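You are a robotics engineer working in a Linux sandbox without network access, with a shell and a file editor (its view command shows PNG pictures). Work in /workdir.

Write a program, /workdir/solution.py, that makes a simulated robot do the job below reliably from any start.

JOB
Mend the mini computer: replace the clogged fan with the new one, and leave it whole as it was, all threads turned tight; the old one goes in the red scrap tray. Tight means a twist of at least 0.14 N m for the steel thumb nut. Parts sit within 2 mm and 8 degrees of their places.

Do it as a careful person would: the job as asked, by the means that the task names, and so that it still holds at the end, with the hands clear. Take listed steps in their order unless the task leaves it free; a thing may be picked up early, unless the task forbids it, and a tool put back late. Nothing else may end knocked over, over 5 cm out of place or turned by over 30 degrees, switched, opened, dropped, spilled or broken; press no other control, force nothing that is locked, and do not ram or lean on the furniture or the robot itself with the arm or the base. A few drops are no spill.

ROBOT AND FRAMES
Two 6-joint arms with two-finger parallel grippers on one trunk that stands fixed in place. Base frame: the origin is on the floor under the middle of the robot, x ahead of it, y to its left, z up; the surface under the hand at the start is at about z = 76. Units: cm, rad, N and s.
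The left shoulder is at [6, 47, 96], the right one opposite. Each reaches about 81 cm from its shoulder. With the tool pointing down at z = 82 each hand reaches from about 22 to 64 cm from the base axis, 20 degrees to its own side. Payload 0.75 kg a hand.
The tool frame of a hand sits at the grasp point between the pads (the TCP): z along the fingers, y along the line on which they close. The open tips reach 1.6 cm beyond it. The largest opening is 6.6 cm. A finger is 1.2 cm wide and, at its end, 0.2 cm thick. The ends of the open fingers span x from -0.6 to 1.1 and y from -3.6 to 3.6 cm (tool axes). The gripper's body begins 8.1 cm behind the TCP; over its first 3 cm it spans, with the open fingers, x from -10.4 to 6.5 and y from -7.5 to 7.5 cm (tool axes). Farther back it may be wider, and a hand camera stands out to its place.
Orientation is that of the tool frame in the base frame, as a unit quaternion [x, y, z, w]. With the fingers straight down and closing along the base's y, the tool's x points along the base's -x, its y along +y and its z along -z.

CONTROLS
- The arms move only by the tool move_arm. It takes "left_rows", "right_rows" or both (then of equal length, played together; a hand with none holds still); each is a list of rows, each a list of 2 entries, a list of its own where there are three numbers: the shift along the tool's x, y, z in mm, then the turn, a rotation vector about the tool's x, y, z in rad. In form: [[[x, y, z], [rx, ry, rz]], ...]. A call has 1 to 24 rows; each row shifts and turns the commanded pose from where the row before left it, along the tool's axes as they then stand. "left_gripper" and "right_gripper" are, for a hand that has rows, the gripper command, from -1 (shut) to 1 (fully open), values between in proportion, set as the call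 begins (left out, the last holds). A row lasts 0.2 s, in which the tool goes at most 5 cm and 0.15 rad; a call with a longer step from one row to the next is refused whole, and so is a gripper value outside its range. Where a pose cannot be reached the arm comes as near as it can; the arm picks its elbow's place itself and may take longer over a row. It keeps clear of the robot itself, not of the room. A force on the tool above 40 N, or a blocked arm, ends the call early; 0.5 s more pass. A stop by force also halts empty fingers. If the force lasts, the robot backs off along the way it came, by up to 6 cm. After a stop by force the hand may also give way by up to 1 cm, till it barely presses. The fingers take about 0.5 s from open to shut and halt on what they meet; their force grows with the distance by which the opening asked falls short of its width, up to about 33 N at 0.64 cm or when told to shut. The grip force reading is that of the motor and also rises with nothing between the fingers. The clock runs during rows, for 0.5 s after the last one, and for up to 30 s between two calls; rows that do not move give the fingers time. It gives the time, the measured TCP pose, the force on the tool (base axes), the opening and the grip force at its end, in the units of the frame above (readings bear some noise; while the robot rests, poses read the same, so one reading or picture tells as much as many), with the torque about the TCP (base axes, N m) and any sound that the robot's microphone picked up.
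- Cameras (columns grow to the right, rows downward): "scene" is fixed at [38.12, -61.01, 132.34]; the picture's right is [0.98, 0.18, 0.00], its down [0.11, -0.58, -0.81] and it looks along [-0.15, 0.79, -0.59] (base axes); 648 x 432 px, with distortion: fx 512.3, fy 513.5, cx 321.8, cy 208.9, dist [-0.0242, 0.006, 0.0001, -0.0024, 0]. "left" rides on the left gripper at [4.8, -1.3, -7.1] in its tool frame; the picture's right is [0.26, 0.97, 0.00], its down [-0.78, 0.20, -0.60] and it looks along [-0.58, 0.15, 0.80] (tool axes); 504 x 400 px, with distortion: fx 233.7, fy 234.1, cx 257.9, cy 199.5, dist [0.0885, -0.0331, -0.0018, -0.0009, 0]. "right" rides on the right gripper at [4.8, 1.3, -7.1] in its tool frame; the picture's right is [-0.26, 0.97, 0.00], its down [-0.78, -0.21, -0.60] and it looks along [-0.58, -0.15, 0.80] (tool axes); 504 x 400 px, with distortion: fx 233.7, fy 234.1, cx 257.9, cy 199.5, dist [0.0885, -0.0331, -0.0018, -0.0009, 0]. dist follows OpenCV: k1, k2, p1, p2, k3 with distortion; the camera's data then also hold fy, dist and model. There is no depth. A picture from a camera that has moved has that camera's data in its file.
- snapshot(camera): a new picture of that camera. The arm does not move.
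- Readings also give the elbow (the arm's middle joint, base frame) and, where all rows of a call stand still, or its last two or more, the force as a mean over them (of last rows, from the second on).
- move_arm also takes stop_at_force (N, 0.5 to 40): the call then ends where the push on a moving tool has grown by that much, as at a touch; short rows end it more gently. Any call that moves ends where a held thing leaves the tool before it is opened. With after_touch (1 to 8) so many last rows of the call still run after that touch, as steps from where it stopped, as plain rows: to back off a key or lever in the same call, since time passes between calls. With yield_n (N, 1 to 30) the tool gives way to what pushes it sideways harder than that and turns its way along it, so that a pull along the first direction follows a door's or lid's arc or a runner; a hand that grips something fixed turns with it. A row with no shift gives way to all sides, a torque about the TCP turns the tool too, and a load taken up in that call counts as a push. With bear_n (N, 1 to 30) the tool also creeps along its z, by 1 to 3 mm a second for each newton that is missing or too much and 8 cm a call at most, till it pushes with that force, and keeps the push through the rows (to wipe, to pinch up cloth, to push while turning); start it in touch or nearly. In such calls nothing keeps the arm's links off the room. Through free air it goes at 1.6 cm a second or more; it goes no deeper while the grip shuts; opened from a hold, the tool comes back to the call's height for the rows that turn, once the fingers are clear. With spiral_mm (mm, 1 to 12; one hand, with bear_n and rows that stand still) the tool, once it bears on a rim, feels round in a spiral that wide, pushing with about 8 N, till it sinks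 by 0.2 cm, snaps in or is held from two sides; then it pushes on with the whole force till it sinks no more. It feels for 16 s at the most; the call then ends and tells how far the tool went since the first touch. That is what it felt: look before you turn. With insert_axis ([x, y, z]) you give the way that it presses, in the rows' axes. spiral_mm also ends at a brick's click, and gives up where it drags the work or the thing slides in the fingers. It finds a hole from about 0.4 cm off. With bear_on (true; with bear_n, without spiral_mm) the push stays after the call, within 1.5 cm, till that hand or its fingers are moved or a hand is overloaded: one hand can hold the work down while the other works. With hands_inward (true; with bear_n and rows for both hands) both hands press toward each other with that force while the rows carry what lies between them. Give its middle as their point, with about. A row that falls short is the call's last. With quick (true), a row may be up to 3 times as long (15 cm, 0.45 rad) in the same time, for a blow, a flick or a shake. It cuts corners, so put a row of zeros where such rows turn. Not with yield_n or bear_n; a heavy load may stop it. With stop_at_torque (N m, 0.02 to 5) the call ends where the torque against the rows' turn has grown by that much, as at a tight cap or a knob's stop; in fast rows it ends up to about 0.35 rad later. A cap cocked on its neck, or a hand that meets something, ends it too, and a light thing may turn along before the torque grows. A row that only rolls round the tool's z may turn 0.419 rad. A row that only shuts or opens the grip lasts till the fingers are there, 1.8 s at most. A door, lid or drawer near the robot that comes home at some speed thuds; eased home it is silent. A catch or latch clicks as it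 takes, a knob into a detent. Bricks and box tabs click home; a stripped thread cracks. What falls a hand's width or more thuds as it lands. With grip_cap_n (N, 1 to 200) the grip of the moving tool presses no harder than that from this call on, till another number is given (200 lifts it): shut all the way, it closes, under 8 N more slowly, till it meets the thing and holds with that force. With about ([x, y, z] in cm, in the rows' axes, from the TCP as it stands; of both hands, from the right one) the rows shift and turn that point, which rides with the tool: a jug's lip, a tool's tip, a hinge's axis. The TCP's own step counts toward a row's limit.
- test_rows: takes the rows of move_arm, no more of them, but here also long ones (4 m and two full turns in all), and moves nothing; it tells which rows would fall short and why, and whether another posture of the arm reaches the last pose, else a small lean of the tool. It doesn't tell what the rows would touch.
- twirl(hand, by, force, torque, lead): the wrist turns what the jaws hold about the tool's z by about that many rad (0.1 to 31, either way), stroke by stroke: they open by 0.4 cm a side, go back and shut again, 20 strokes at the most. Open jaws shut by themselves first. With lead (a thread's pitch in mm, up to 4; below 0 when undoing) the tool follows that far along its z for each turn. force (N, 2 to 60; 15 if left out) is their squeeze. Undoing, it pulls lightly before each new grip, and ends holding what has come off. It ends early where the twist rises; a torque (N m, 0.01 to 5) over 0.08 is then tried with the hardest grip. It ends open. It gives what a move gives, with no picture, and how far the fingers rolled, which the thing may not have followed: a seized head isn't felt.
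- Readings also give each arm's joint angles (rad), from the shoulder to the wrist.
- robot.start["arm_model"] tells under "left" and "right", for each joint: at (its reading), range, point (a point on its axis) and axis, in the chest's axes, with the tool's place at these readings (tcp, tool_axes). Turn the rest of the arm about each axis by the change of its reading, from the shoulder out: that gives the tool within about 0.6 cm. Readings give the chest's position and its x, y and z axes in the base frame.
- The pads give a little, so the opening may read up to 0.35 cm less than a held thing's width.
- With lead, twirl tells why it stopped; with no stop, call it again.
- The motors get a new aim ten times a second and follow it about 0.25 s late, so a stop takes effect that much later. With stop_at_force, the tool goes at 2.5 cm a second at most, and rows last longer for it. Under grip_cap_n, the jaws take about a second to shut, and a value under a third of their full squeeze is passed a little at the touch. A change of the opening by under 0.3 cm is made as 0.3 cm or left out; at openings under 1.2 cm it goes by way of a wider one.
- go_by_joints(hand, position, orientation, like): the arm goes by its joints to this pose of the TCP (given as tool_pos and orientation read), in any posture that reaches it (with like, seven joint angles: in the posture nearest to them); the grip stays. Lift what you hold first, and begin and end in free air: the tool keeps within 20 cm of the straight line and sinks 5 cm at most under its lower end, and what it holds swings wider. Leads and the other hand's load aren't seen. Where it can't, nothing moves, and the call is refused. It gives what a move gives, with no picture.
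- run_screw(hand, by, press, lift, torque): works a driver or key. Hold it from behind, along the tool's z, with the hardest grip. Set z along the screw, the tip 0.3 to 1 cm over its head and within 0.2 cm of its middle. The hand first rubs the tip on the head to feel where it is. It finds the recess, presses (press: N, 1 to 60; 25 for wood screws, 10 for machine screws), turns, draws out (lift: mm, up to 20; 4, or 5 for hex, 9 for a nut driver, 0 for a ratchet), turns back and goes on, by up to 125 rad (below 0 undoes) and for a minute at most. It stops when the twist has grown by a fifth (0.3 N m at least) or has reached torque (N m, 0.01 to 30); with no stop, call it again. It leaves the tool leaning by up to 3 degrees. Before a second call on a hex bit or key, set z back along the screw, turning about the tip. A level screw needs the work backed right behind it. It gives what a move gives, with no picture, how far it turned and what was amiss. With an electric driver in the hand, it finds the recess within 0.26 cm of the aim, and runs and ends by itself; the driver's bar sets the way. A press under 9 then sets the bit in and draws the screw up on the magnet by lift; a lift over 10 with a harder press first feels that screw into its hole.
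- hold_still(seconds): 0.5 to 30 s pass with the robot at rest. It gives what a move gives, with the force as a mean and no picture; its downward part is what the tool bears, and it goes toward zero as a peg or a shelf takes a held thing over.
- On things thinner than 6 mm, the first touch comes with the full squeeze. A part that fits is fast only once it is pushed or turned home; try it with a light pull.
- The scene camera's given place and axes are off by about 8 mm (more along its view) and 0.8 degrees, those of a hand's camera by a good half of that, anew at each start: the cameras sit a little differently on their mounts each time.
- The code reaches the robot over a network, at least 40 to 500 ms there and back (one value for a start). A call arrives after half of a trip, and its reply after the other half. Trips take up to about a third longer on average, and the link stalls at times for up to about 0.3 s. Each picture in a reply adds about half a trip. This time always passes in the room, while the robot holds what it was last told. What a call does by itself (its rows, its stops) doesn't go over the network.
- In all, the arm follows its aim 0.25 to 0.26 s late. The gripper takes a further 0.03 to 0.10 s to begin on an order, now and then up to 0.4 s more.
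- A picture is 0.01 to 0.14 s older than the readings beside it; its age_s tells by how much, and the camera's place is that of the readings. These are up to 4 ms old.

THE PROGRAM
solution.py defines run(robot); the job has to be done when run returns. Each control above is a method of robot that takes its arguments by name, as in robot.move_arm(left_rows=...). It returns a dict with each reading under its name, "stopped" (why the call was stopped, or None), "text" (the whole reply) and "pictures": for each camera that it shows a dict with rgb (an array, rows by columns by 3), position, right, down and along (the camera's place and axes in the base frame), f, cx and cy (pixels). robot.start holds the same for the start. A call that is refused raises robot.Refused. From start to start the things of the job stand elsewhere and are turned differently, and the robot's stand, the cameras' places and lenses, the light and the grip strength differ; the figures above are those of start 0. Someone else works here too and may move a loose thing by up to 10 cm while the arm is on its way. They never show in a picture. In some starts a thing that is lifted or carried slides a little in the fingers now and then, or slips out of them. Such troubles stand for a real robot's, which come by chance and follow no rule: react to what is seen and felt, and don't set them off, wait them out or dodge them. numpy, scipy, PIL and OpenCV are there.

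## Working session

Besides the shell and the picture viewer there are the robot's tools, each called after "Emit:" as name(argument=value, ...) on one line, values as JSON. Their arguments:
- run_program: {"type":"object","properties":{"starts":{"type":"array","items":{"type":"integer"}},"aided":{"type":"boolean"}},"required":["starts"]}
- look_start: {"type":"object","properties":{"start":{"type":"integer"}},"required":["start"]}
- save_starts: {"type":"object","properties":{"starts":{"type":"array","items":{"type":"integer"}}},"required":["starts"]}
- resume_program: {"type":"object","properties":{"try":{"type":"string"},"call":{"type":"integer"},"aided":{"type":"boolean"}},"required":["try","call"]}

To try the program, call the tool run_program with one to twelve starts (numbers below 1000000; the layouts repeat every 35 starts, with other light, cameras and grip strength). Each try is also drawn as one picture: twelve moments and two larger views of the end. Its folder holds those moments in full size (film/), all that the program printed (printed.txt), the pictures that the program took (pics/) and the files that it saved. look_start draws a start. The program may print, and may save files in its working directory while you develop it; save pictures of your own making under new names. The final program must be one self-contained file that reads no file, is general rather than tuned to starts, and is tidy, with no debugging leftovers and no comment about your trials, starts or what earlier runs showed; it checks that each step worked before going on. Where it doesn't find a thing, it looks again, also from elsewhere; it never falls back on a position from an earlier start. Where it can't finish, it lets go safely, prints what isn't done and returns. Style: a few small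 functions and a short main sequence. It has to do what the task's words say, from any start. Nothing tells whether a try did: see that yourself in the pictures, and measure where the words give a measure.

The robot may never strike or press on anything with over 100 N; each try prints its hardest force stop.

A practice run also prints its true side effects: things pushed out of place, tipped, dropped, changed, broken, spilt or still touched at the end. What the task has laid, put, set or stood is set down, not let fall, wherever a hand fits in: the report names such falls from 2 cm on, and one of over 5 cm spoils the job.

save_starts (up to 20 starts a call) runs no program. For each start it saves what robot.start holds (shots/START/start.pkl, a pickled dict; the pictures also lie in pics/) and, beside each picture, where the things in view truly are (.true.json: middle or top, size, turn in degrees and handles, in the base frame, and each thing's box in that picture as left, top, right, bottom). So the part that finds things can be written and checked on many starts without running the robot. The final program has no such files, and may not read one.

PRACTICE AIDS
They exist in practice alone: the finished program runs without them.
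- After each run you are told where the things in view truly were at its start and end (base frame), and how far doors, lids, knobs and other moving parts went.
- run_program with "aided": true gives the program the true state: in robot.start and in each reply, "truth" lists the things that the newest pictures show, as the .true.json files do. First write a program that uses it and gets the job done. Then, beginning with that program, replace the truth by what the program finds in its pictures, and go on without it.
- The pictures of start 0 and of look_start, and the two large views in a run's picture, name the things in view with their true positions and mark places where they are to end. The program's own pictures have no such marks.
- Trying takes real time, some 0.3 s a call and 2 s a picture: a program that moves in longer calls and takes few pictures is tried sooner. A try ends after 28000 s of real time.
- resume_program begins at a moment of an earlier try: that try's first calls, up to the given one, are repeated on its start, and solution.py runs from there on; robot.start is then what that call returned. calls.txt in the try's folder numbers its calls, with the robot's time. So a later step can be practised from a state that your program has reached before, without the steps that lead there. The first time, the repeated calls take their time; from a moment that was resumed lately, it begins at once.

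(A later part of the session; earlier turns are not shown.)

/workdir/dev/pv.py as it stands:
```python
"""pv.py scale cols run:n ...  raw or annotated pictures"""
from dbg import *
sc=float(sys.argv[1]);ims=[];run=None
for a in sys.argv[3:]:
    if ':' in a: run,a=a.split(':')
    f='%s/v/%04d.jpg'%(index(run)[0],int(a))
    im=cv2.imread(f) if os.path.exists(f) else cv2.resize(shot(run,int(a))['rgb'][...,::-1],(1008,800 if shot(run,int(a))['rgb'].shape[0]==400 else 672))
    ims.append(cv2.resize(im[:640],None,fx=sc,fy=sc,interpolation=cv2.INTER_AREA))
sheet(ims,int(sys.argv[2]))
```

Emit:
run_program(starts=[1,7,8,12,14,21,28,29,22,25,6,23], aided=true)

```text
start 1: the program ran to its end; ended at 1439 s after 972 calls; force stops 0; side effects: none; picture: runs/039_start1/film.png
truly, at the start (base frame, cm): mini computer case middle [44.2, 12.5, 78.1], turned -12.0 degrees; vented lid middle [44.2, 12.5, 78.9], turned -12.0 degrees; new fan middle [42.9, 2.7, 76.5], turned -175.0 degrees; steel thumb nut middle [39.5, 13.5, 80.0], turned -12.0 degrees; steel thumb nut middle [48.9, 11.5, 80.0], turned -12.0 degrees; clogged fan middle [44.2, 12.5, 77.9], turned -12.0 degrees; red scrap tray top [35.0, -19.0, 76.4], turned -85.0 degrees; red scrap tray middle [35.0, -19.0, 77.1], turned -85.0 degrees; empty white reel middle [48.5, -14.5, 77.2], turned -70.0 degrees; kitchen scale tare button middle [57.4, -7.5, 77.9], slid to -0.0 (shut 0.0, open 0.2); mug middle [58.0, -22.0, 80.7], turned -120.0 degrees; soldering iron middle [61.1, 29.4, 79.9], turned -90.0 degrees; green practice board middle [54.5, 41.5, 77.4], turned -90.0 degrees; steel board holder middle [54.5, 41.5, 76.7], turned -90.0 degrees; soldering iron rest middle [61.0,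 31.0, 78.3], turned -90.0 degrees; kitchen scale middle [66.0, -2.0, 76.9], turned -90.0 degrees
truly, at the end (base frame, cm): mini computer case middle [42.1, 13.6, 78.1], turned 9.0 degrees; vented lid middle [42.1, 13.6, 78.9], turned 9.0 degrees; new fan middle [42.1, 13.6, 77.9], turned -81.0 degrees; steel thumb nut middle [37.4, 12.8, 80.0], turned 4.0 degrees; steel thumb nut middle [46.8, 14.3, 80.0], turned 19.0 degrees; clogged fan middle [35.1, -18.9, 76.9], turned 96.0 degrees; red scrap tray top [35.1, -18.9, 76.4], turned -85.0 degrees; red scrap tray middle [35.1, -18.9, 77.1], turned -85.0 degrees; empty white reel middle [48.5, -14.5, 77.2], turned -70.0 degrees; mug middle [58.0, -22.0, 80.7], turned -120.0 degrees; kitchen scale tare button middle [57.4, -7.5, 77.9], slid to -0.0 (shut 0.0, open 0.2)
truly, parts that move: kitchen scale tare button slides from 0 (shut) to 2 (open) mm: -0 at the start, -0 to -0 on the way, -0 at the end; top desk drawer slides from 0 (shut) to 360 (open) mm: 0 at the start, 0 to 0 on the way, 0 at the end; soldering switch slides from 0 (shut) to 12 (open) mm: 0 at the start, 0 to 0 on the way, 0 at the end
464 put on lid: stopped in row 4 (left hand): the held thing left the tool; the commanded pose is now the measured one
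585 put on lid: stopped in row 5 (left hand): the held thing left the tool; the commanded pose is now the measured one
calls 972 t 1439.3 cpu 121 0:0 1:50 2:167 3:271 4:293 5:378 6:437 7:719 8:846 9:971 10:971

start 7: the program ran to its end; ended at 1563 s after 1020 calls; force stops 0; side effects: none; picture: runs/039_start7/film.png
truly, at the start (base frame, cm): mini computer case middle [37.9, -5.2, 78.1], turned -82.0 degrees; vented lid middle [37.9, -5.2, 78.9], turned -82.0 degrees; new fan middle [49.6, 12.5, 76.5], turned -59.0 degrees; steel thumb nut middle [37.2, -0.5, 80.0], turned -82.0 degrees; steel thumb nut middle [38.5, -10.0, 80.0], turned -82.0 degrees; clogged fan middle [37.9, -5.2, 77.9], turned -82.0 degrees; red scrap tray top [52.5, -3.3, 76.4], turned -163.0 degrees; empty white reel middle [53.5, -19.5, 77.2], turned -70.0 degrees; red scrap tray middle [52.5, -3.3, 77.1], turned -163.0 degrees; mug middle [63.0, -27.0, 80.7], turned -120.0 degrees; kitchen scale tare button middle [62.4, -12.5, 77.9], slid to -0.0 (shut 0.0, open 0.2); top desk drawer middle [48.5, -11.9, 61.8], slid to 0.0 (shut 0.0, open 36.0); kitchen scale middle [71.0, -7.0, 76.9], turned -90.0 degrees; water bottle middle [77.0, -28.0, 86.6], turned -70.0 degrees
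truly, at the end (base frame, cm): mini computer case middle [39.6, -4.4, 78.1], turned -90.0 degrees; vented lid middle [39.6, -4.4, 78.9], turned -90.0 degrees; new fan middle [39.6, -4.4, 77.9], turned 90.0 degrees; steel thumb nut middle [39.6, 0.4, 80.0], turned -153.0 degrees; steel thumb nut middle [39.6, -9.2, 80.0], turned -112.0 degrees; clogged fan middle [52.5, -2.9, 76.9], turned -88.0 degrees; red scrap tray top [52.5, -3.2, 76.4], turned -163.0 degrees; empty white reel middle [53.5, -19.5, 77.2], turned -70.0 degrees; mug middle [63.0, -27.0, 80.7], turned -120.0 degrees; red scrap tray middle [52.5, -3.2, 77.1], turned -163.0 degrees
truly, parts that move: kitchen scale tare button slides from 0 (shut) to 2 (open) mm: -0 at the start, -0 to -0 on the way, -0 at the end; top desk drawer slides from 0 (shut) to 360 (open) mm: 0 at the start, 0 to 0 on the way, 0 at the end; middle desk drawer slides from 0 (shut) to 360 (open) mm: 0 at the start, 0 to 0 on the way, 0 at the end
calls 1020 t 1562.6 cpu 122 0:0 1:47 2:188 3:314 4:346 5:443 6:491 7:677 8:823 9:994 10:1019

start 8: the program ran to its end; ended at 1297 s after 799 calls; force stops 0; side effects: none; picture: runs/039_start8/film.png
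truly, at the start (base frame, cm): mini computer case middle [43.1, 5.6, 78.1], turned -116.0 degrees; vented lid middle [43.1, 5.6, 78.9], turned -116.0 degrees; new fan middle [46.4, -7.4, 76.5], turned 131.0 degrees; steel thumb nut middle [45.3, 9.9, 80.0], turned -116.0 degrees; steel thumb nut middle [41.0, 1.3, 80.0], turned -116.0 degrees; clogged fan middle [43.1, 5.6, 77.9], turned -116.0 degrees; red scrap tray top [46.9, -21.7, 76.4], turned -82.0 degrees; red scrap tray middle [46.9, -21.7, 77.1], turned -82.0 degrees; empty white reel middle [58.5, -14.5, 77.2], turned -70.0 degrees; mug middle [68.0, -22.0, 80.7], turned -120.0 degrees; kitchen scale tare button middle [67.4, -7.5, 77.9], slid to -0.0 (shut 0.0, open 0.2); top desk drawer middle [53.5, -6.9, 61.8], slid to 0.0 (shut 0.0, open 36.0)
truly, at the end (base frame, cm): mini computer case middle [40.4, 3.5, 78.1], turned -90.0 degrees; vented lid middle [40.4, 3.5, 78.9], turned -90.0 degrees; new fan middle [40.4, 3.5, 77.9], turned -1.0 degrees; steel thumb nut middle [40.4, 8.3, 80.0], turned -70.0 degrees; steel thumb nut middle [40.4, -1.3, 80.0], turned -111.0 degrees; clogged fan middle [46.9, -21.8, 76.9], turned -97.0 degrees; red scrap tray top [46.9, -21.7, 76.4], turned -82.0 degrees; red scrap tray middle [46.9, -21.7, 77.1], turned -82.0 degrees; empty white reel middle [58.5, -14.5, 77.2], turned -70.0 degrees
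truly, parts that move: kitchen scale tare button slides from 0 (shut) to 2 (open) mm: -0 at the start, -0 to -0 on the way, -0 at the end; top desk drawer slides from 0 (shut) to 360 (open) mm: 0 at the start, 0 to 0 on the way, 0 at the end; middle desk drawer slides from 0 (shut) to 360 (open) mm: 0 at the start, 0 to 0 on the way, 0 at the end
calls 799 t 1297.3 cpu 95 0:0 1:47 2:160 3:278 4:299 5:370 6:454 7:494 8:606 9:777 10:798

start 12: the program ran to its end; ended at 1168 s after 753 calls; force stops 0; side effects: none; picture: runs/039_start12/film.png
truly, at the start (base frame, cm): mini computer case middle [51.3, 16.6, 78.1], turned -119.0 degrees; vented lid middle [51.3, 16.6, 78.9], turned -119.0 degrees; new fan middle [39.0, 3.9, 76.5], turned -173.0 degrees; steel thumb nut middle [53.7, 20.8, 80.0], turned -119.0 degrees; steel thumb nut middle [49.0, 12.4, 80.0], turned -119.0 degrees; red scrap tray top [42.0, -5.2, 76.4], turned 99.0 degrees; red scrap tray middle [42.0, -5.2, 77.1], turned 99.0 degrees; empty white reel middle [53.5, 0.5, 77.2], turned -70.0 degrees; mug middle [63.0, -7.0, 80.7], turned -120.0 degrees; soldering iron middle [66.1, 44.4, 79.9], turned -90.0 degrees; kitchen scale tare button middle [62.4, 7.5, 77.9], slid to -0.0 (shut 0.0, open 0.2); soldering iron rest middle [66.0, 46.0, 78.3], turned -90.0 degrees; top desk drawer middle [48.5, 8.1, 61.8], slid to 0.0 (shut 0.0, open 36.0)
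truly, at the end (base frame, cm): mini computer case middle [52.6, 15.3, 78.1], turned -119.0 degrees; vented lid middle [52.6, 15.3, 78.9], turned -119.0 degrees; new fan middle [52.6, 15.3, 77.9], turned 61.0 degrees; steel thumb nut middle [54.9, 19.5, 80.0], turned -86.0 degrees; steel thumb nut middle [50.2, 11.1, 80.0], turned -164.0 degrees; clogged fan middle [42.1, -5.3, 76.9], turned -110.0 degrees; red scrap tray top [42.0, -5.3, 76.4], turned 99.0 degrees; red scrap tray middle [42.0, -5.3, 77.1], turned 99.0 degrees
truly, parts that move: kitchen scale tare button slides from 0 (shut) to 2 (open) mm: -0 at the start, -0 to -0 on the way, -0 at the end; top desk drawer slides from 0 (shut) to 360 (open) mm: 0 at the start, 0 to 0 on the way, 0 at the end; middle desk drawer slides from 0 (shut) to 360 (open) mm: 0 at the start, 0 to 0 on the way, 0 at the end
340 scrap old fan: the hands could not both get at the case where it stood
calls 753 t 1168.2 cpu 89 0:0 1:50 2:183 3:293 4:319 5:394 6:431 7:484 8:617 9:732 10:752

start 14: the program ran to its end; ended at 1246 s after 805 calls; force stops 0; side effects: none; picture: runs/039_start14/film.png
truly, at the start (base frame, cm): mini computer case middle [43.2, -1.2, 78.1], turned -80.0 degrees; vented lid middle [43.2, -1.2, 78.9], turned -80.0 degrees; new fan middle [38.2, 12.3, 76.5], turned 32.0 degrees; steel thumb nut middle [42.4, 3.5, 80.0], turned -80.0 degrees; steel thumb nut middle [44.1, -6.0, 80.0], turned -80.0 degrees; red scrap tray top [35.0, -15.5, 76.4], turned 169.0 degrees; red scrap tray middle [35.0, -15.5, 77.1], turned 169.0 degrees; empty white reel middle [48.5, -14.5, 77.2], turned -70.0 degrees; mug middle [58.0, -22.0, 80.7], turned -120.0 degrees; kitchen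 scale tare button middle [57.4, -7.5, 77.9], slid to -0.0 (shut 0.0, open 0.2); lid middle [72.0, -23.0, 97.0], turned -70.0 degrees; water bottle middle [72.0, -23.0, 86.6], turned -70.0 degrees; kitchen scale middle [66.0, -2.0, 76.9], turned -90.0 degrees; top desk drawer middle [43.5, -6.9, 61.8], slid to 0.0 (shut 0.0, open 36.0); soldering iron middle [61.1, 29.4, 79.9], turned -90.0 degrees
truly, at the end (base frame, cm): mini computer case middle [43.5, -1.2, 78.1], turned -78.0 degrees; vented lid middle [43.5, -1.2, 78.9], turned -78.0 degrees; new fan middle [43.5, -1.2, 77.9], turned 102.0 degrees; steel thumb nut middle [42.5, 3.5, 80.0], turned -93.0 degrees; steel thumb nut middle [44.5, -5.9, 80.0], turned -73.0 degrees; clogged fan middle [35.2, -15.8, 76.9], turned 92.0 degrees; red scrap tray top [35.0, -15.9, 76.4], turned 168.0 degrees; red scrap tray middle [35.0, -15.9, 77.1], turned 168.0 degrees; empty white reel middle [48.5, -14.5, 77.2], turned -70.0 degrees; mug middle [58.0, -22.0, 80.7], turned -120.0 degrees; soldering iron middle [61.1, 29.4, 79.9], turned -90.0 degrees; soldering iron rest middle [61.0, 31.0, 78.3], turned -90.0 degrees; kitchen scale tare button middle [57.4, -7.5, 77.9], slid to -0.0 (shut 0.0, open 0.2)
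truly, parts that move: kitchen scale tare button slides from 0 (shut) to 2 (open) mm: -0 at the start, -0 to -0 on the way, -0 at the end; top desk drawer slides from 0 (shut) to 360 (open) mm: 0 at the start, 0 to 0 on the way, 0 at the end; spray head slides from 0 (shut) to 5 (open) mm: -0 at the start, -0 to -0 on the way, -0 at the end; middle desk drawer slides from 0 (shut) to 360 (open) mm: 0 at the start, 0 to 0 on the way, 0 at the end
calls 805 t 1245.8 cpu 107 0:0 1:47 2:199 3:325 4:352 5:437 6:482 7:524 8:662 9:776 10:804

start 21: the program ran to its end; ended at 1553 s after 778 calls; force stops 0; side effects: none; picture: runs/039_start21/film.png
truly, at the start (base frame, cm): mini computer case middle [34.1, 0.9, 78.1], turned -78.0 degrees; vented lid middle [34.1, 0.9, 78.9], turned -78.0 degrees; new fan middle [34.3, -10.3, 76.5], turned 111.0 degrees; steel thumb nut middle [33.2, 5.6, 80.0], turned -78.0 degrees; steel thumb nut middle [35.1, -3.8, 80.0], turned -78.0 degrees; red scrap tray top [47.0, 6.7, 76.4], turned 34.0 degrees; empty white reel middle [48.5, -14.5, 77.2], turned -70.0 degrees; mug middle [58.0, -22.0, 80.7], turned -120.0 degrees; kitchen scale tare button middle [57.4, -7.5, 77.9], slid to -0.0 (shut 0.0, open 0.2); lid middle [72.0, -23.0, 97.0], turned -70.0 degrees; red scrap tray middle [47.0, 6.7, 77.1], turned 34.0 degrees; water bottle middle [72.0, -23.0, 86.6], turned -70.0 degrees; top desk drawer middle [43.5, -6.9, 61.8], slid to 0.0 (shut 0.0, open 36.0); kitchen scale middle [66.0, -2.0, 76.9], turned -90.0 degrees
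truly, at the end (base frame, cm): mini computer case middle [31.4, 0.2, 78.1], turned -50.0 degrees; vented lid middle [31.4, 0.3, 78.9], turned -50.0 degrees; new fan middle [31.4, 0.2, 77.9], turned 40.0 degrees; steel thumb nut middle [28.3, 3.9, 80.0], turned -31.0 degrees; steel thumb nut middle [34.5, -3.5, 80.0], turned -84.0 degrees; clogged fan middle [47.2, 6.5, 76.9], turned -86.0 degrees; red scrap tray top [47.0, 6.7, 76.4], turned 34.0 degrees; green practice board middle [54.5, 41.5, 77.4], turned -90.0 degrees; empty white reel middle [48.5, -14.5, 77.2], turned -70.0 degrees; steel board holder middle [54.5, 41.5, 76.7], turned -90.0 degrees; red scrap tray middle [47.0, 6.7, 77.1], turned 34.0 degrees; mug middle [58.0, -22.0, 80.7], turned -120.0 degrees; soldering iron middle [61.1, 29.4, 79.9], turned -90.0 degrees; soldering iron rest middle [61.0, 31.0, 78.3], turned -90.0 degrees; kitchen scale tare button middle [57.4, -7.5, 77.9], slid to -0.0 (shut 0.0, open 0.2)
truly, parts that move: kitchen scale tare button slides from 0 (shut) to 2 (open) mm: -0 at the start, -0 to -0 on the way, -0 at the end; top desk drawer slides from 0 (shut) to 360 (open) mm: 0 at the start, 0 to 0 on the way, 0 at the end; spray head slides from 0 (shut) to 5 (open) mm: -0 at the start, -0 to -0 on the way, -0 at the end; middle desk drawer slides from 0 (shut) to 360 (open) mm: 0 at the start, 0 to 0 on the way, 0 at the end
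calls 778 t 1552.5 cpu 95 0:0 1:51 2:162 3:272 4:294 5:359 6:430 7:461 8:580 9:748 10:776

start 28: the program ran to its end; ended at 1245 s after 848 calls; force stops 0; side effects: none; picture: runs/039_start28/film.png
truly, at the start (base frame, cm): mini computer case middle [43.7, -5.9, 78.1], turned -140.0 degrees; vented lid middle [43.7, -5.9, 78.9], turned -140.0 degrees; new fan middle [50.0, -17.2, 76.5], turned 158.0 degrees; steel thumb nut middle [47.4, -2.9, 80.0], turned -140.0 degrees; steel thumb nut middle [40.0, -9.0, 80.0], turned -140.0 degrees; clogged fan middle [43.7, -5.9, 77.9], turned -140.0 degrees; red scrap tray top [30.6, -17.1, 76.4], turned -162.0 degrees; red scrap tray middle [30.6, -17.1, 77.1], turned -162.0 degrees; empty white reel middle [38.2, -30.4, 77.2], turned -115.0 degrees; kitchen scale tare button middle [49.4, -31.7, 77.9], slid to -0.0 (shut 0.0, open 0.2); mug middle [39.6, -42.4, 80.7], turned -165.0 degrees; kitchen scale middle [59.4, -33.9, 76.9], turned -135.0 degrees; water bottle middle [48.8, -53.0, 86.6], turned -115.0 degrees; top desk drawer middle [40.0, -21.5, 61.8], slid to 0.0 (shut 0.0, open 36.0)
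truly, at the end (base frame, cm): mini computer case middle [52.9, -1.3, 78.1], turned -58.0 degrees; vented lid middle [26.6, -29.0, 76.4], turned 150.0 degrees; new fan middle [52.9, -1.3, 77.9], turned 32.0 degrees; steel thumb nut middle [34.8, -5.7, 76.6], turned 49.0 degrees; steel thumb nut middle [39.9, -18.6, 76.6], turned 135.0 degrees; clogged fan middle [30.6, -17.3, 76.9], turned 92.0 degrees; red scrap tray top [30.6, -17.1, 76.4], turned -162.0 degrees; empty white reel middle [38.2, -30.4, 77.2], turned -115.0 degrees; mug middle [39.6, -42.4, 80.7], turned -165.0 degrees; red scrap tray middle [30.6, -17.1, 77.1], turned -162.0 degrees; kitchen scale tare button middle [49.4, -31.7, 77.9], slid to -0.0 (shut 0.0, open 0.2); water bottle middle [48.8, -53.0, 86.6], turned -115.0 degrees; kitchen scale middle [59.4, -33.9, 76.9], turned -135.0 degrees
truly, parts that move: kitchen scale tare button slides from 0 (shut) to 2 (open) mm: -0 at the start, -0 to -0 on the way, -0 at the end; top desk drawer slides from 0 (shut) to 360 (open) mm: 0 at the start, 0 to 0 on the way, 0 at the end; middle desk drawer slides from 0 (shut) to 360 (open) mm: 0 at the start, 0 to 0 on the way, 0 at the end
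461 fit new fan: the new fan does not snap in
608 put on lid: the case is out of sight
662 put on lid: the case is out of sight
709 put on lid: the case is out of sight
844 put on lid: the lid does not get within reach
847 put on lid: a pose is out of reach
847 put on lid: a pose is out of reach
847 put on lid: a pose is out of reach
847 Not done: put on lid, screw on nut, screw on nut, put case back
calls 848 t 1244.7 cpu 107 0:0 1:47 2:180 3:282 4:307 5:361 6:576 7:847 8:847

start 29: the program ran to its end; ended at 497 s after 306 calls; force stops 0; side effects: none; picture: runs/039_start29/film.png
truly, at the start (base frame, cm): mini computer case middle [43.6, 8.3, 78.1], turned -80.0 degrees; vented lid middle [43.6, 8.3, 78.9], turned -80.0 degrees; new fan middle [41.7, -2.7, 76.5], turned -22.0 degrees; steel thumb nut middle [42.7, 13.1, 80.0], turned -80.0 degrees; steel thumb nut middle [44.4, 3.6, 80.0], turned -80.0 degrees; clogged fan middle [43.6, 8.3, 77.9], turned -80.0 degrees; red scrap tray top [43.0, -12.5, 76.4], turned -96.0 degrees; red scrap tray middle [43.0, -12.5, 77.1], turned -96.0 degrees; empty white reel middle [58.5, -4.5, 77.2], turned -70.0 degrees; mug middle [68.0, -12.0, 80.7], turned -120.0 degrees; top desk drawer middle [53.5, 3.1, 61.8], slid to 0.0 (shut 0.0, open 36.0)
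truly, at the end (base frame, cm): mini computer case middle [45.2, 10.7, 78.1], turned -52.0 degrees; vented lid middle [41.2, 20.9, 77.1], turned 37.0 degrees; new fan middle [50.4, -4.9, 76.5], turned -22.0 degrees; steel thumb nut middle [40.0, 4.9, 76.6], turned -31.0 degrees; steel thumb nut middle [36.2, 20.5, 76.8], turned -87.0 degrees; clogged fan middle [45.2, 10.7, 77.9], turned -52.0 degrees; red scrap tray top [43.0, -12.5, 76.4], turned -96.0 degrees; red scrap tray middle [43.0, -12.5, 77.1], turned -96.0 degrees
truly, parts that move: top desk drawer slides from 0 (shut) to 360 (open) mm: 0 at the start, 0 to 0 on the way, 0 at the end; kitchen scale tare button slides from 0 (shut) to 2 (open) mm: -0 at the start, -0 to -0 on the way, -0 at the end; middle desk drawer slides from 0 (shut) to 360 (open) mm: 0 at the start, 0 to 0 on the way, 0 at the end
284 take off lid: stopped in row 1 (left hand): the held thing left the tool; the commanded pose is now the measured one
290 take off lid: the lid lies where no hand gets at it
293 take off lid: the lid lies where no hand gets at it
296 take off lid: the lid lies where no hand gets at it
299 take off lid: the lid lies where no hand gets at it
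302 take off lid: the lid lies where no hand gets at it
305 take off lid: the lid lies where no hand gets at it
305 Not done: take off lid, scrap old fan, fit new fan, put on lid, screw on nut, screw on nut, put case back
calls 306 t 496.7 cpu 57 0:0 1:47 2:158 3:271 4:305 5:305

start 22: the program ran to its end; ended at 1116 s after 669 calls; force stops 0; side effects: none; picture: runs/039_start22/film.png
truly, at the start (base frame, cm): mini computer case middle [34.2, 7.7, 78.1], turned -93.0 degrees; vented lid middle [34.2, 7.7, 78.9], turned -93.0 degrees; new fan middle [46.0, 8.0, 76.5], turned 74.0 degrees; steel thumb nut middle [34.5, 12.5, 80.0], turned -93.0 degrees; steel thumb nut middle [34.0, 2.9, 80.0], turned -93.0 degrees; red scrap tray top [37.4, -7.1, 76.4], turned -91.0 degrees; red scrap tray middle [37.4, -7.1, 77.1], turned -91.0 degrees; empty white reel middle [48.5, -4.5, 77.2], turned -70.0 degrees; soldering iron middle [61.1, 39.4, 79.9], turned -90.0 degrees; mug middle [58.0, -12.0, 80.7], turned -120.0 degrees; kitchen scale tare button middle [57.4, 2.5, 77.9], slid to -0.0 (shut 0.0, open 0.2); soldering iron rest middle [61.0, 41.0, 78.3], turned -90.0 degrees; lid middle [72.0, -13.0, 97.0], turned -70.0 degrees
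truly, at the end (base frame, cm): mini computer case middle [36.7, 10.7, 78.1], turned -84.0 degrees; vented lid middle [36.7, 10.7, 78.9], turned -83.0 degrees; new fan middle [36.7, 10.7, 77.9], turned -84.0 degrees; steel thumb nut middle [36.2, 15.5, 80.0], turned -31.0 degrees; steel thumb nut middle [37.2, 5.9, 80.0], turned -94.0 degrees; clogged fan middle [37.5, -7.1, 76.9], turned -91.0 degrees; red scrap tray top [37.5, -7.1, 76.4], turned -91.0 degrees; red scrap tray middle [37.5, -7.1, 77.1], turned -91.0 degrees; empty white reel middle [48.5, -4.5, 77.2], turned -70.0 degrees; mug middle [58.0, -12.0, 80.7], turned -120.0 degrees
truly, parts that move: kitchen scale tare button slides from 0 (shut) to 2 (open) mm: -0 at the start, -0 to -0 on the way, -0 at the end; top desk drawer slides from 0 (shut) to 360 (open) mm: 0 at the start, 0 to 0 on the way, 0 at the end; soldering switch slides from 0 (shut) to 12 (open) mm: 0 at the start, 0 to 0 on the way, 0 at the end; middle desk drawer slides from 0 (shut) to 360 (open) mm: 0 at the start, 0 to 0 on the way, 0 at the end
calls 669 t 1115.9 cpu 80 0:0 1:55 2:161 3:271 4:293 5:345 6:382 7:416 8:531 9:644 10:668

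start 25: the program ran to its end; ended at 2314 s after 1566 calls; force stops 0; side effects: none; picture: runs/039_start25/film.png
truly, at the start (base frame, cm): mini computer case middle [43.7, 9.7, 78.1], turned -57.0 degrees; vented lid middle [43.7, 9.7, 78.9], turned -57.0 degrees; new fan middle [41.6, -5.8, 76.5], turned -96.0 degrees; steel thumb nut middle [41.1, 13.7, 80.0], turned -57.0 degrees; steel thumb nut middle [46.2, 5.7, 80.0], turned -57.0 degrees; clogged fan middle [43.7, 9.7, 77.9], turned -57.0 degrees; red scrap tray top [30.5, 6.9, 76.4], turned 101.0 degrees; empty white reel middle [48.5, -4.5, 77.2], turned -70.0 degrees; red scrap tray middle [30.5, 6.9, 77.1], turned 101.0 degrees; mug middle [58.0, -12.0, 80.7], turned -120.0 degrees; kitchen scale tare button middle [57.4, 2.5, 77.9], slid to -0.0 (shut 0.0, open 0.2); water bottle middle [72.0, -13.0, 86.6], turned -70.0 degrees; top desk drawer middle [43.5, 3.1, 61.8], slid to 0.0 (shut 0.0, open 36.0); kitchen scale middle [66.0, 8.0, 76.9], turned -90.0 degrees
truly, at the end (base frame, cm): mini computer case middle [46.1, 9.4, 78.1], turned -75.0 degrees; vented lid middle [46.1, 9.4, 78.9], turned -75.0 degrees; new fan middle [46.1, 9.4, 77.9], turned 104.0 degrees; steel thumb nut middle [44.9, 14.1, 80.0], turned -47.0 degrees; steel thumb nut middle [47.3, 4.8, 80.0], turned -92.0 degrees; clogged fan middle [29.5, 7.7, 76.9], turned 74.0 degrees; red scrap tray top [29.8, 6.7, 76.4], turned 100.0 degrees; red scrap tray middle [29.8, 6.7, 77.1], turned 100.0 degrees; green practice board middle [54.5, 51.5, 77.4], turned -90.0 degrees; steel board holder middle [54.5, 51.5, 76.7], turned -90.0 degrees; soldering iron rest middle [61.0, 41.0, 78.3], turned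 -90.0 degrees; empty white reel middle [48.5, -4.5, 77.2], turned -70.0 degrees; mug middle [58.0, -12.0, 80.7], turned -120.0 degrees
truly, parts that move: kitchen scale tare button slides from 0 (shut) to 2 (open) mm: -0 at the start, -0 to -0 on the way, -0 at the end; top desk drawer slides from 0 (shut) to 360 (open) mm: 0 at the start, 0 to 0 on the way, 0 at the end; soldering switch slides from 0 (shut) to 12 (open) mm: 0 at the start, 0 to 0 on the way, 0 at the end; middle desk drawer slides from 0 (shut) to 360 (open) mm: 0 at the start, 0 to 0 on the way, 0 at the end
269 take off nut: stopped in row 7 (left hand): the held thing left the tool; the commanded pose is now the measured one
731 screw on nut: the fingers missed the nut
759 screw on nut: the fingers missed the nut
1013 screw on nut: a nut does not get tight
1309 screw on nut: a nut does not get tight
calls 1566 t 2314.3 cpu 163 0:0 1:55 2:178 3:275 4:302 5:352 6:450 7:493 8:665 9:1542 10:1565

start 6: the program ran to its end; ended at 1314 s after 780 calls; force stops 0; side effects: none; picture: runs/039_start6/film.png
truly, at the start (base frame, cm): mini computer case middle [46.0, 2.4, 78.1], turned -107.0 degrees; vented lid middle [46.0, 2.4, 78.9], turned -107.0 degrees; new fan middle [37.5, -8.3, 76.5], turned 103.0 degrees; steel thumb nut middle [47.4, 7.0, 80.0], turned -107.0 degrees; steel thumb nut middle [44.6, -2.2, 80.0], turned -107.0 degrees; clogged fan middle [46.0, 2.4, 77.9], turned -107.0 degrees; red scrap tray top [36.1, -20.5, 76.4], turned 12.0 degrees; red scrap tray middle [36.1, -20.5, 77.1], turned 12.0 degrees; empty white reel middle [48.5, -24.5, 77.2], turned -70.0 degrees; soldering iron middle [61.1, 19.4, 79.9], turned -90.0 degrees; soldering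 iron rest middle [61.0, 21.0, 78.3], turned -90.0 degrees; green practice board middle [54.5, 31.5, 77.4], turned -90.0 degrees; kitchen scale tare button middle [57.4, -17.5, 77.9], slid to -0.0 (shut 0.0, open 0.2); steel board holder middle [54.5, 31.5, 76.7], turned -90.0 degrees; mug middle [58.0, -32.0, 80.7], turned -120.0 degrees
truly, at the end (base frame, cm): mini computer case middle [46.3, 3.4, 78.1], turned -106.0 degrees; vented lid middle [46.3, 3.4, 78.9], turned -106.0 degrees; new fan middle [46.3, 3.4, 77.9], turned 164.0 degrees; steel thumb nut middle [45.0, -1.2, 80.0], turned 88.0 degrees; steel thumb nut middle [47.7, 8.0, 80.0], turned -166.0 degrees; clogged fan middle [36.1, -20.5, 76.9], turned 87.0 degrees; red scrap tray top [36.1, -20.5, 76.4], turned 12.0 degrees; red scrap tray middle [36.1, -20.5, 77.1], turned 12.0 degrees; empty white reel middle [48.5, -24.5, 77.2], turned -70.0 degrees; steel board holder middle [54.5, 31.5, 76.7], turned -90.0 degrees; mug middle [58.0, -32.0, 80.7], turned -120.0 degrees; top desk drawer middle [43.5, -16.9, 61.8], slid to 0.0 (shut 0.0, open 36.0); soldering iron rest middle [61.0, 21.0, 78.3], turned -90.0 degrees
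truly, parts that move: kitchen scale tare button slides from 0 (shut) to 2 (open) mm: -0 at the start, -0 to -0 on the way, -0 at the end; top desk drawer slides from 0 (shut) to 360 (open) mm: 0 at the start, 0 to 0 on the way, 0 at the end; spray head slides from 0 (shut) to 5 (open) mm: -0 at the start, -0 to -0 on the way, -0 at the end; soldering switch slides from 0 (shut) to 12 (open) mm: 0 at the start, 0 to 0 on the way, 0 at the end
calls 780 t 1313.5 cpu 100 0:0 1:51 2:183 3:296 4:319 5:392 6:457 7:496 8:640 9:757 10:779

start 23: the program ran to its end; ended at 1254 s after 801 calls; force stops 0; side effects: none; picture: runs/039_start23/film.png
truly, at the start (base frame, cm): mini computer case middle [34.5, -2.3, 78.1], turned -103.0 degrees; vented lid middle [34.5, -2.3, 78.9], turned -103.0 degrees; new fan middle [37.9, 11.5, 76.5], turned -145.0 degrees; steel thumb nut middle [35.6, 2.4, 80.0], turned -103.0 degrees; steel thumb nut middle [33.4, -7.0, 80.0], turned -103.0 degrees; red scrap tray top [47.0, -0.3, 76.4], turned 161.0 degrees; empty white reel middle [48.5, -14.5, 77.2], turned -70.0 degrees; red scrap tray middle [47.0, -0.3, 77.1], turned 161.0 degrees; mug middle [58.0, -22.0, 80.7], turned -120.0 degrees; kitchen scale tare button middle [57.4, -7.5, 77.9], slid to -0.0 (shut 0.0, open 0.2); soldering iron middle [61.1, 29.4, 79.9], turned -90.0 degrees; lid middle [72.0, -23.0, 97.0], turned -70.0 degrees; soldering iron rest middle [61.0, 31.0, 78.3], turned -90.0 degrees; kitchen scale middle [66.0, -2.0, 76.9], turned -90.0 degrees
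truly, at the end (base frame, cm): mini computer case middle [34.5, -2.0, 78.1], turned -103.0 degrees; vented lid middle [34.5, -2.0, 78.9], turned -103.0 degrees; new fan middle [34.5, -2.0, 77.9], turned -13.0 degrees; steel thumb nut middle [35.6, 2.7, 80.0], turned -92.0 degrees; steel thumb nut middle [33.4, -6.7, 80.0], turned -136.0 degrees; clogged fan middle [47.0, -0.3, 76.9], turned -79.0 degrees; red scrap tray top [47.1, -0.2, 76.4], turned 161.0 degrees; empty white reel middle [48.5, -14.5, 77.2], turned -70.0 degrees; mug middle [58.0, -22.0, 80.7], turned -120.0 degrees; red scrap tray middle [47.1, -0.2, 77.1], turned 161.0 degrees; kitchen scale tare button middle [57.4, -7.5, 77.9], slid to -0.0 (shut 0.0, open 0.2)
truly, parts that move: kitchen scale tare button slides from 0 (shut) to 2 (open) mm: -0 at the start, -0 to -0 on the way, -0 at the end; top desk drawer slides from 0 (shut) to 360 (open) mm: 0 at the start, 0 to 0 on the way, 0 at the end; spray head slides from 0 (shut) to 5 (open) mm: -0 at the start, -0 to -0 on the way, -0 at the end; middle desk drawer slides from 0 (shut) to 360 (open) mm: 0 at the start, 0 to 0 on the way, 0 at the end
310 take off lid: stopped in row 8 (left hand): the held thing left the tool; the commanded pose is now the measured one
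328 take off lid: stopped in row 9 (left hand): the held thing left the tool; the commanded pose is now the measured one
calls 801 t 1253.5 cpu 103 0:0 1:47 2:183 3:297 4:334 5:410 6:446 7:478 8:633 9:779 10:800
```

```bash
cd /workdir/runs; awk '$1>=665 && $1<=900' 039_start25/log.txt | grep -v "press left 0\|grip left 3.3\|rest \|approach\|find \|bring_case" | cut -c1-165 | awk '!/look left case/ || NR%3==0' | head -120
```

```text
 665  998.3 === STEP 8 screw_on_nut
 665  998.3 put_on_nut  nut
 665  998.3     shift_case   
 665  998.3       take  left case [-0.38  0.    2.8 ]
 666 1000.0         grip left 7.3 6.59
 669 1006.8             look left case True s 0.90 n 230 [42.86  6.66 -0.29]  err [ 0.16 -0.14 -0.  ] 0.2 tilt 0 tool [-0.29  0.14 11.21]
 675 1014.1           look left case True s 0.89 n 239 [42.91  6.48 -0.3 ]  err [ 0.21 -0.32 -0.  ] 0.0 tilt 0 tool [-0.13 -0.19  7.01]
 680 1020.5         grip left 0 5.78
 680 1020.5       set_down  left [44.76  8.72  0.6 ]
 681 1020.5         load left case s 0.88 n 194 [0.51 0.01 2.64] at [42.91  6.52 76.  ] tilt 0.2 err [ 0.21 -0.28  0.  ] 0.0 tilt 0
 687 1030.5         release  left 7.1
 689 1032.5           grip left 6.6 6.59
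 692 1036.6   take_upright  nut
 692 1036.6     take  left nut [-0.11 -0.11  1.88]
 693 1038.0       grip left 3.6 3.6
 695 1041.0           look left nut True s 0.61 n 56 [26.24 20.03 -0.53]  err [ 0.34 -0.47 -0.  ] 0.0 tilt 180 tool [-0.1  -0.26  8.68]
 697 1043.3         look left nut True s 0.56 n 55 [26.34 19.97 -0.53]  err [ 0.44 -0.53 -0.  ] 0.0 tilt 180 tool [-0.51  0.12  3.24]
 699 1045.0         look left nut True s 0.53 n 56 [26.29 19.96 -0.53]  err [ 0.39 -0.54 -0.  ] 0.0 tilt 180 tool [-0.21 -0.11  3.46]
 701 1047.0       look left nut True s 0.62 n 56 [26.32 19.92 -0.53]  err [ 0.42 -0.58 -0.  ] 0.0 tilt 180 tool [-0.2  -0.11  2.13]
 702 1048.3       grip left 0 1.95
 703 1048.3   load left nut s 0.61 n 35 [0.2  0.   2.11] at [26.36 19.78 76.03] tilt 1.3 err [ 0.36 -0.52  0.03] -0.0 tilt 180
 706 1053.8       look left case True s 0.86 n 202 [44.8   8.76  0.6 ]  err [ 0.3  -0.14 -0.  ] 0.3 tilt 0 tool [-4.95  0.24 10.4 ]
 709 1057.1   load left nut s 0.53 n 34 [0.24 0.   2.11] at [40.91  6.25 81.67] tilt 2.5 err [ 0.21 -0.15 -0.53] 0.0 tilt 179
 711 1059.8   look left case True s 0.86 n 175 [44.82  8.73  0.59]  err [ 0.32 -0.17 -0.  ] -0.3 tilt 0 tool [-4.9  -0.07  6.9 ]
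 717 1065.3   look left case True s 0.87 n 154 [44.81  8.76  0.58]  err [ 0.31 -0.14 -0.  ] -0.5 tilt 0 tool [-4.98 -0.15  6.71]
 719 1068.7   press left 6 F 7.5 z 81.95
 720 1069.7   roll left 0.25 False tw -0.050 F 0.4 q6 -1.02 z 81.87
 721 1070.6   roll left -0.25 False tw -0.030 F 1.1 q6 -1.26 z 81.87
 723 1070.6   load left nut s 0.65 n 34 [0.25 0.   2.1 ] at [40.76  6.15 79.68] tilt 2.1 err [ 0.16 -0.15 -0.52] 0.0 tilt 180
 724 1072.7 turn_nut  nut -5.6 8 0.05 0.41
 727 1075.6   roll left -0.01 False tw -0.010 F -1.5 q6 -1.27 z 81.78
 730 1080.6   roll left 4.07 False tw -0.030 F -1.3 q6 2.80 z 81.82
 731 1081.6   grip left 0 1.11
 731 1081.6 PRINT screw on nut: the fingers missed the nut
 731 1081.6 let_go 
 733 1083.5   grip left 2.11 2.1
 734 1086.0 tidy_up 
 735 1086.9   grip left 6.6 6.59
 738 1093.1     look left nut False s 0.20 n 57 [40.77  5.97 -1.23] [3.3 0.  0. ] err [ 0.17 -0.33  0.  ] 0.0 tilt 180 tool [-4.81 -2.    7.54]
 740 1097.2     look left nut False s 0.22 n 57 [40.77  5.97 -1.23] [3.3 0.  0. ] err [ 0.17 -0.33  0.  ] 0.0 tilt 180 tool [-5.1  -2.15 12.27]
 742 1103.2     look left nut True s 0.61 n 56 [40.73  6.02 -1.23] [ 3.29  0.02 -0.03] err [ 0.13 -0.28 -0.01] 0.0 tilt 180 tool [-0.14 -2.32 12.21]
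 743 1105.8 grip left 3.6 3.6
 748 1116.6   look left case True s 0.87 n 175 [44.72  8.72  0.58]  err [ 0.22 -0.18 -0.  ] -0.5 tilt 0 tool [-4.83 -0.15  7.49]
 750 1119.9 grip left 0 1.89
 750 1119.9 turn_nut  nut -5.6 8 0.05 0.41
 753 1122.8   roll left 0.0 False tw 0.000 F -1.0 q6 -1.27 z 81.81
 758 1129.6   roll left 4.06 False tw -0.040 F -1.3 q6 2.79 z 81.77
 759 1130.6   grip left 0 1.18
 759 1130.6 PRINT screw on nut: the fingers missed the nut
 759 1130.6 let_go 
 761 1132.5   grip left 2.18 2.17
 762 1134.9 tidy_up 
 763 1135.9   grip left 6.6 6.59
 766 1142.1     look left nut False s 0.20 n 57 [40.66  5.91 -1.24] [3.3 0.  0. ] err [ 0.06 -0.19  0.  ] -0.0 tilt 180 tool [-4.91 -2.07  7.44]
 768 1146.2     look left nut False s 0.24 n 57 [40.66  5.91 -1.24] [3.3 0.  0. ] err [ 0.06 -0.19  0.  ] -0.0 tilt 180 tool [-4.97 -2.   12.45]
 770 1152.2     look left nut True s 0.60 n 56 [40.64  5.84 -1.24] [ 3.26  0.02 -0.02] err [ 0.04 -0.26 -0.04] 0.0 tilt 180 tool [-0.2  -2.41 12.44]
 771 1154.7 grip left 3.6 3.6
 776 1165.4   look left case True s 0.87 n 192 [44.72  8.84  0.6 ]  err [ 0.22  0.04 -0.  ] -0.4 tilt 0 tool [-5.01 -0.04  7.55]
 778 1168.8 grip left 0 1.9
 778 1168.8 turn_nut  nut -5.6 8 0.05 0.41
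 781 1171.7   roll left -0.0 False tw 0.010 F 0.6 q6 -1.25 z 81.80
 786 1178.1   roll left 4.05 False tw -0.050 F -1.4 q6 2.80 z 81.57
 787 1179.0   grip left 0 1.89
 788 1180.0   press left 8 F 8.6 z 81.65
 789 1184.8   roll left -5.6 False tw 0.100 F 6.2 q6 -2.79 z 81.57
 789 1184.8 turn_nut  nut -5.6 8 0.05 0.41
 792 1188.3   roll left 1.55 False tw -0.020 F -0.1 q6 -1.26 z 81.57
 794 1189.7   look left case True s 0.66 n 244 [44.63  8.89  0.59]  err [ 0.13 -0.01 -0.  ] -0.0 tilt 0 tool [-4.82  0.02  5.59]
 795 1192.9   roll left 4.05 False tw -0.010 F 0.1 q6 2.79 z 81.59
 796 1193.9   grip left 0 1.9
 797 1194.8   press left 8 F 5.7 z 81.59
 798 1201.6   roll left -5.6 False tw 0.060 F 5.3 q6 -2.80 z 81.50
 798 1201.6 turn_nut  nut -5.6 8 0.05 0.41
 801 1205.2   roll left 1.54 False tw -0.030 F -1.9 q6 -1.26 z 81.50
 804 1209.7   roll left 4.06 False tw 0.000 F -0.6 q6 2.79 z 81.64
 805 1210.7   grip left 0 1.93
 806 1211.7   press left 8 F 3.5 z 81.64
 807 1217.6   roll left -5.6 False tw 0.030 F 2.5 q6 -2.79 z 81.64
 807 1217.6 turn_nut  nut -5.6 8 0.05 0.41
 810 1221.1   roll left 1.55 False tw 0.000 F -1.1 q6 -1.25 z 81.64
 813 1225.9   roll left 4.05 False tw 0.020 F 0.3 q6 2.80 z 81.63
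 814 1226.9   grip left 0 1.89
 815 1227.8   press left 8 F 6.5 z 81.63
 816 1234.6   roll left -5.6 False tw 0.080 F 8.4 q6 -2.80 z 81.63
 816 1234.6 turn_nut  nut -5.6 8 0.05 0.41
 819 1238.1   roll left 1.55 False tw 0.030 F 0.3 q6 -1.26 z 81.72
 821 1239.5   look left case True s 0.63 n 221 [44.56  8.84  0.59]  err [ 0.06  0.04 -0.  ] -0.0 tilt 0 tool [-4.81 -0.07  5.44]
 822 1242.7   roll left 4.05 False tw -0.010 F 0.5 q6 2.79 z 81.44
 823 1243.7   grip left 0 1.89
 824 1244.6   press left 8 F 7.4 z 81.35
 825 1247.5     !! move_arm [] stopped in row 6 (left hand): the torque grew by the amount asked; the commanded pose is now the measured one []
 825 1247.5   roll left -5.6 True tw -0.040 F 1.6 q6 0.71 z 81.39
 825 1247.5 turn_nut  nut -0.5 15 0.2 0.05
 828 1251.2   roll left -1.96 False tw 0.010 F 0.7 q6 -1.26 z 81.43
 831 1254.0   grip left 0 1.9
 832 1255.0   press left 15 F 12.8 z 81.21
 833 1259.6   roll left -0.5 False tw 0.070 F 9.0 q6 -1.75 z 81.20
 833 1259.6 turn_nut  nut -5.6 8 0.05 0.41
 836 1262.5   roll left 0.5 False tw -0.030 F -1.9 q6 -1.26 z 81.20
 840 1265.6   look left case True s 0.63 n 218 [44.61  8.89  0.61]  err [ 0.01  0.09 -0.  ] 0.0 tilt 0 tool [-4.93 -0.07  5.42]
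 841 1269.0   roll left 4.04 False tw -0.010 F -1.3 q6 2.79 z 81.42
 842 1270.0   grip left 0 1.95
 843 1270.9   press left 8 F 7.1 z 81.42
 844 1275.8     !! move_arm [] stopped in row 10 (left hand): the torque grew by the amount asked; the commanded pose is now the measured one []
 844 1275.8   roll left -5.6 True tw -0.040 F -0.6 q6 -0.66 z 81.46
 844 1275.8 turn_nut  nut -0.5  0.2 0.05
 847 1279.0   roll left -0.57 False tw -0.010 F -0.3 q6 -1.23 z 81.42
 850 1281.7   grip left 0 1.95
 851 1282.7   press left 15 F 9.5 z 81.28
 852 1285.6   roll left -0.5 False tw 0.100 F 11.9 q6 -1.72 z 81.19
 852 1285.6 turn_nut  nut -5.6 8 0.05 0.41
 855 1288.7   roll left 0.5 False tw -0.050 F -2.7 q6 -1.24 z 81.32
 858 1293.3   roll left 4.04 False tw 0.000 F -1.3 q6 2.80 z 81.31
 859 1294.2   grip left 0 1.89
 860 1295.2   press left 8 F 7.3 z 81.22
 861 1301.2   roll left -5.6 False tw 0.050 F 4.4 q6 -2.79 z 81.31
 861 1301.2 turn_nut  nut -5.6 13 0.05 0.2
 864 1304.7   roll left 1.56 False tw 0.020 F -0.4 q6 -1.24 z 81.31
 866 1306.1   look left case True s 0.62 n 235 [44.52  8.87  0.61]  err [ 0.02  0.07 -0.  ] -0.3 tilt 0 tool [-4.9   0.04  5.16]
 867 1309.3   roll left 4.04 False tw 0.000 F -0.3 q6 2.80 z 81.37
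```

```bash
cd /workdir/runs; awk '$1>=276 && $1<=291' 039_start29/log.txt | cut -c1-185;  awk '$1>=262 && $1<=276' 039_start25/log.txt | cut -c1-185; awk '$1>=306 && $1<=335' 039_start23/log.txt | grep -v "press\|rest" | cut -c1-185; cd ../dev; python pv.py 0.5 3 039_start29:283 290 039_start25:275 695 723 742
```

```text
 277  438.7   look left case True s 0.89 n 236 [45.47 10.58 -0.88]  err [ 0.17 -0.02  0.  ] 1.7 tilt 0 tool [ 0.4  -0.08  5.97]
 279  440.9 look left case True s 0.88 n 232 [45.53 10.54 -0.88]  err [ 0.23 -0.06  0.  ] 1.6 tilt 0 tool [ 0.38 -0.1   4.45]
 280  442.3 grip left 0 5.73
 282  446.8 park  left 
 284  453.6   !! move_arm [] stopped in row 1 (left hand): the held thing left the tool; the commanded pose is now the measured one []
 284  453.6 PRINT take off lid: stopped in row 1 (left hand): the held thing left the tool; the commanded pose is now the measured one
 284  453.6 let_go 
 285  454.5   press left 0 F -1.8 z 84.51
 286  455.5   grip left 1.0 1.01
 287  457.8 tidy_up 
 287  457.8   rest  right
 288  459.0   grip left 6.6 6.59
 289  462.6   find  left lid
 290  462.6     look left lid True s 0.83 n 285 [41.09 20.92  0.67] [0.4  0.27 0.01] err [-0.11  0.02  0.4 ] 1.2 tilt 15 tool [0.34 2.38 9.78]
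 290  462.6 PRINT take off lid: the lid lies where no hand gets at it
 290  462.6 let_go 
 290  462.6 tidy_up 
 290  462.6   rest  right
 291  466.7   grip left 6.6 6.59
 263  422.1 look left case True s 0.73 n 237 [42.43  8.25 -0.66]  err [ 0.03 -0.25  0.  ] -1.1 tilt 0 tool [-4.91 -0.02  5.75]
 264  423.5 grip left 0 1.9
 264  423.5 lift_from_case  nut 0.5 1
 265  424.3   grip left 0 1.9
 267  426.5   left_behind True 1.2
 267  426.5 park  left 
 269  432.5   !! move_arm [] stopped in row 7 (left hand): the held thing left the tool; the commanded pose is now the measured one []
 269  432.5 PRINT take off nut: stopped in row 7 (left hand): the held thing left the tool; the commanded pose is now the measured one
 269  432.5 let_go 
 270  433.5   press left 0 F 0.0 z 84.21
 271  434.7   grip left 1.0 0.99
 272  437.1 tidy_up 
 272  437.1   rest  right
 273  438.2   grip left 6.6 6.58
 274  443.2   find  left nut
 275  443.2     look left nut True s 0.76 n 55 [26.08 20.3  -0.53] [-0.24  0.02  0.01] err [ 0.18 -0.2  -0.24] -0.0 tilt 180 tool [ 1.65  1.85 10.78]
 275  443.2 === STEP 3 take_off_lid
 275  443.2 rest  right
 276  445.7 grip left 6.6 6.58
 276  445.7 approach  left case [0.38 0.   4.4 ] 1.3
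 306  496.9 grip left 0 5.73
 308  501.5 park  left 
 310  509.7   !! move_arm [] stopped in row 8 (left hand): the held thing left the tool; the commanded pose is now the measured one []
 310  509.7 PRINT take off lid: stopped in row 8 (left hand): the held thing left the tool; the commanded pose is now the measured one
 310  509.7 let_go 
 312  511.7   grip left 1.0 0.99
 313  514.1 tidy_up 
 314  515.2   grip left 6.6 6.59
 315  518.9   find  left lid
 316  518.9     look left lid True s 0.90 n 279 [32.87 15.38 -2.72] [ 0.28  0.02 -0.13] err [-0.53  0.08  0.28] -3.1 tilt 8 tool [ 1.84 -2.74  9.67]
 316  518.9   take  left lid [0.38 0.   1.9 ]
 317  522.8     grip left 7.3 6.59
 317  522.8     approach  left lid [0.38 0.   1.9 ] 1.1
 318  527.2       find  left lid
 319  527.2         look left lid True s 0.88 n 219 [33.08 15.26 -2.73] [ 0.31  0.02 -0.14] err [-0.32 -0.04  0.31] -3.6 tilt 8 tool [1.17 0.06 6.84]
 321  533.2       look left lid True s 0.87 n 239 [33.03 15.44 -2.73] [ 0.31  0.02 -0.14] err [-0.37  0.14  0.31] -3.3 tilt 8 tool [0.45 0.02 2.89]
 323  535.3     look left lid True s 0.85 n 238 [33.07 15.43 -2.72] [ 0.35  0.03 -0.14] err [-0.33  0.13  0.35] -3.2 tilt 8 tool [0.41 0.05 1.98]
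 324  537.4     grip left 0 5.73
 325  539.1   park  left 
 328  549.0     !! move_arm [] stopped in row 9 (left hand): the held thing left the tool; the commanded pose is now the measured one []
 328  549.0 PRINT take off lid: stopped in row 9 (left hand): the held thing left the tool; the commanded pose is now the measured one
 328  549.0 let_go 
 330  551.0   grip left 1.0 0.99
 331  553.4 tidy_up 
 332  554.6   grip left 6.6 6.57
 333  559.3   find  left lid
 334  559.3     look left lid True s 0.87 n 275 [36.41 22.49  1.18] [-0.39 -0.01 -0.  ] err [-0.49 -0.11 -0.39] -3.2 tilt 0 tool [ 1.52  4.48 11.48]
 334  559.3 === STEP 4 scrap_old_fan
 334  559.3 pull_old_fan 
 334  559.3   bring_case_near 
 334  559.3   plan_pull Traceback (most recent call last):
  File "/workdir/dev/pv.py", line 7, in <module>
    im=cv2.imread(f) if os.path.exists(f) else cv2.resize(shot(run,int(a))['rgb'][...,::-1],(1008,800 if shot(run,int(a))['rgb'].shape[0]==400 else 672))
                                                          ~~~~^^^^^^^^^^^^
  File "/workdir/dev/dbg.py", line 34, in shot
    f=index(run)[1][n];j=json.load(open(f[:-4]+'.json'));j['rgb']=cv2.imread(f)[...,::-1];return j
      ~~~~~~~~~~~~~^^^
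KeyError: 283
```

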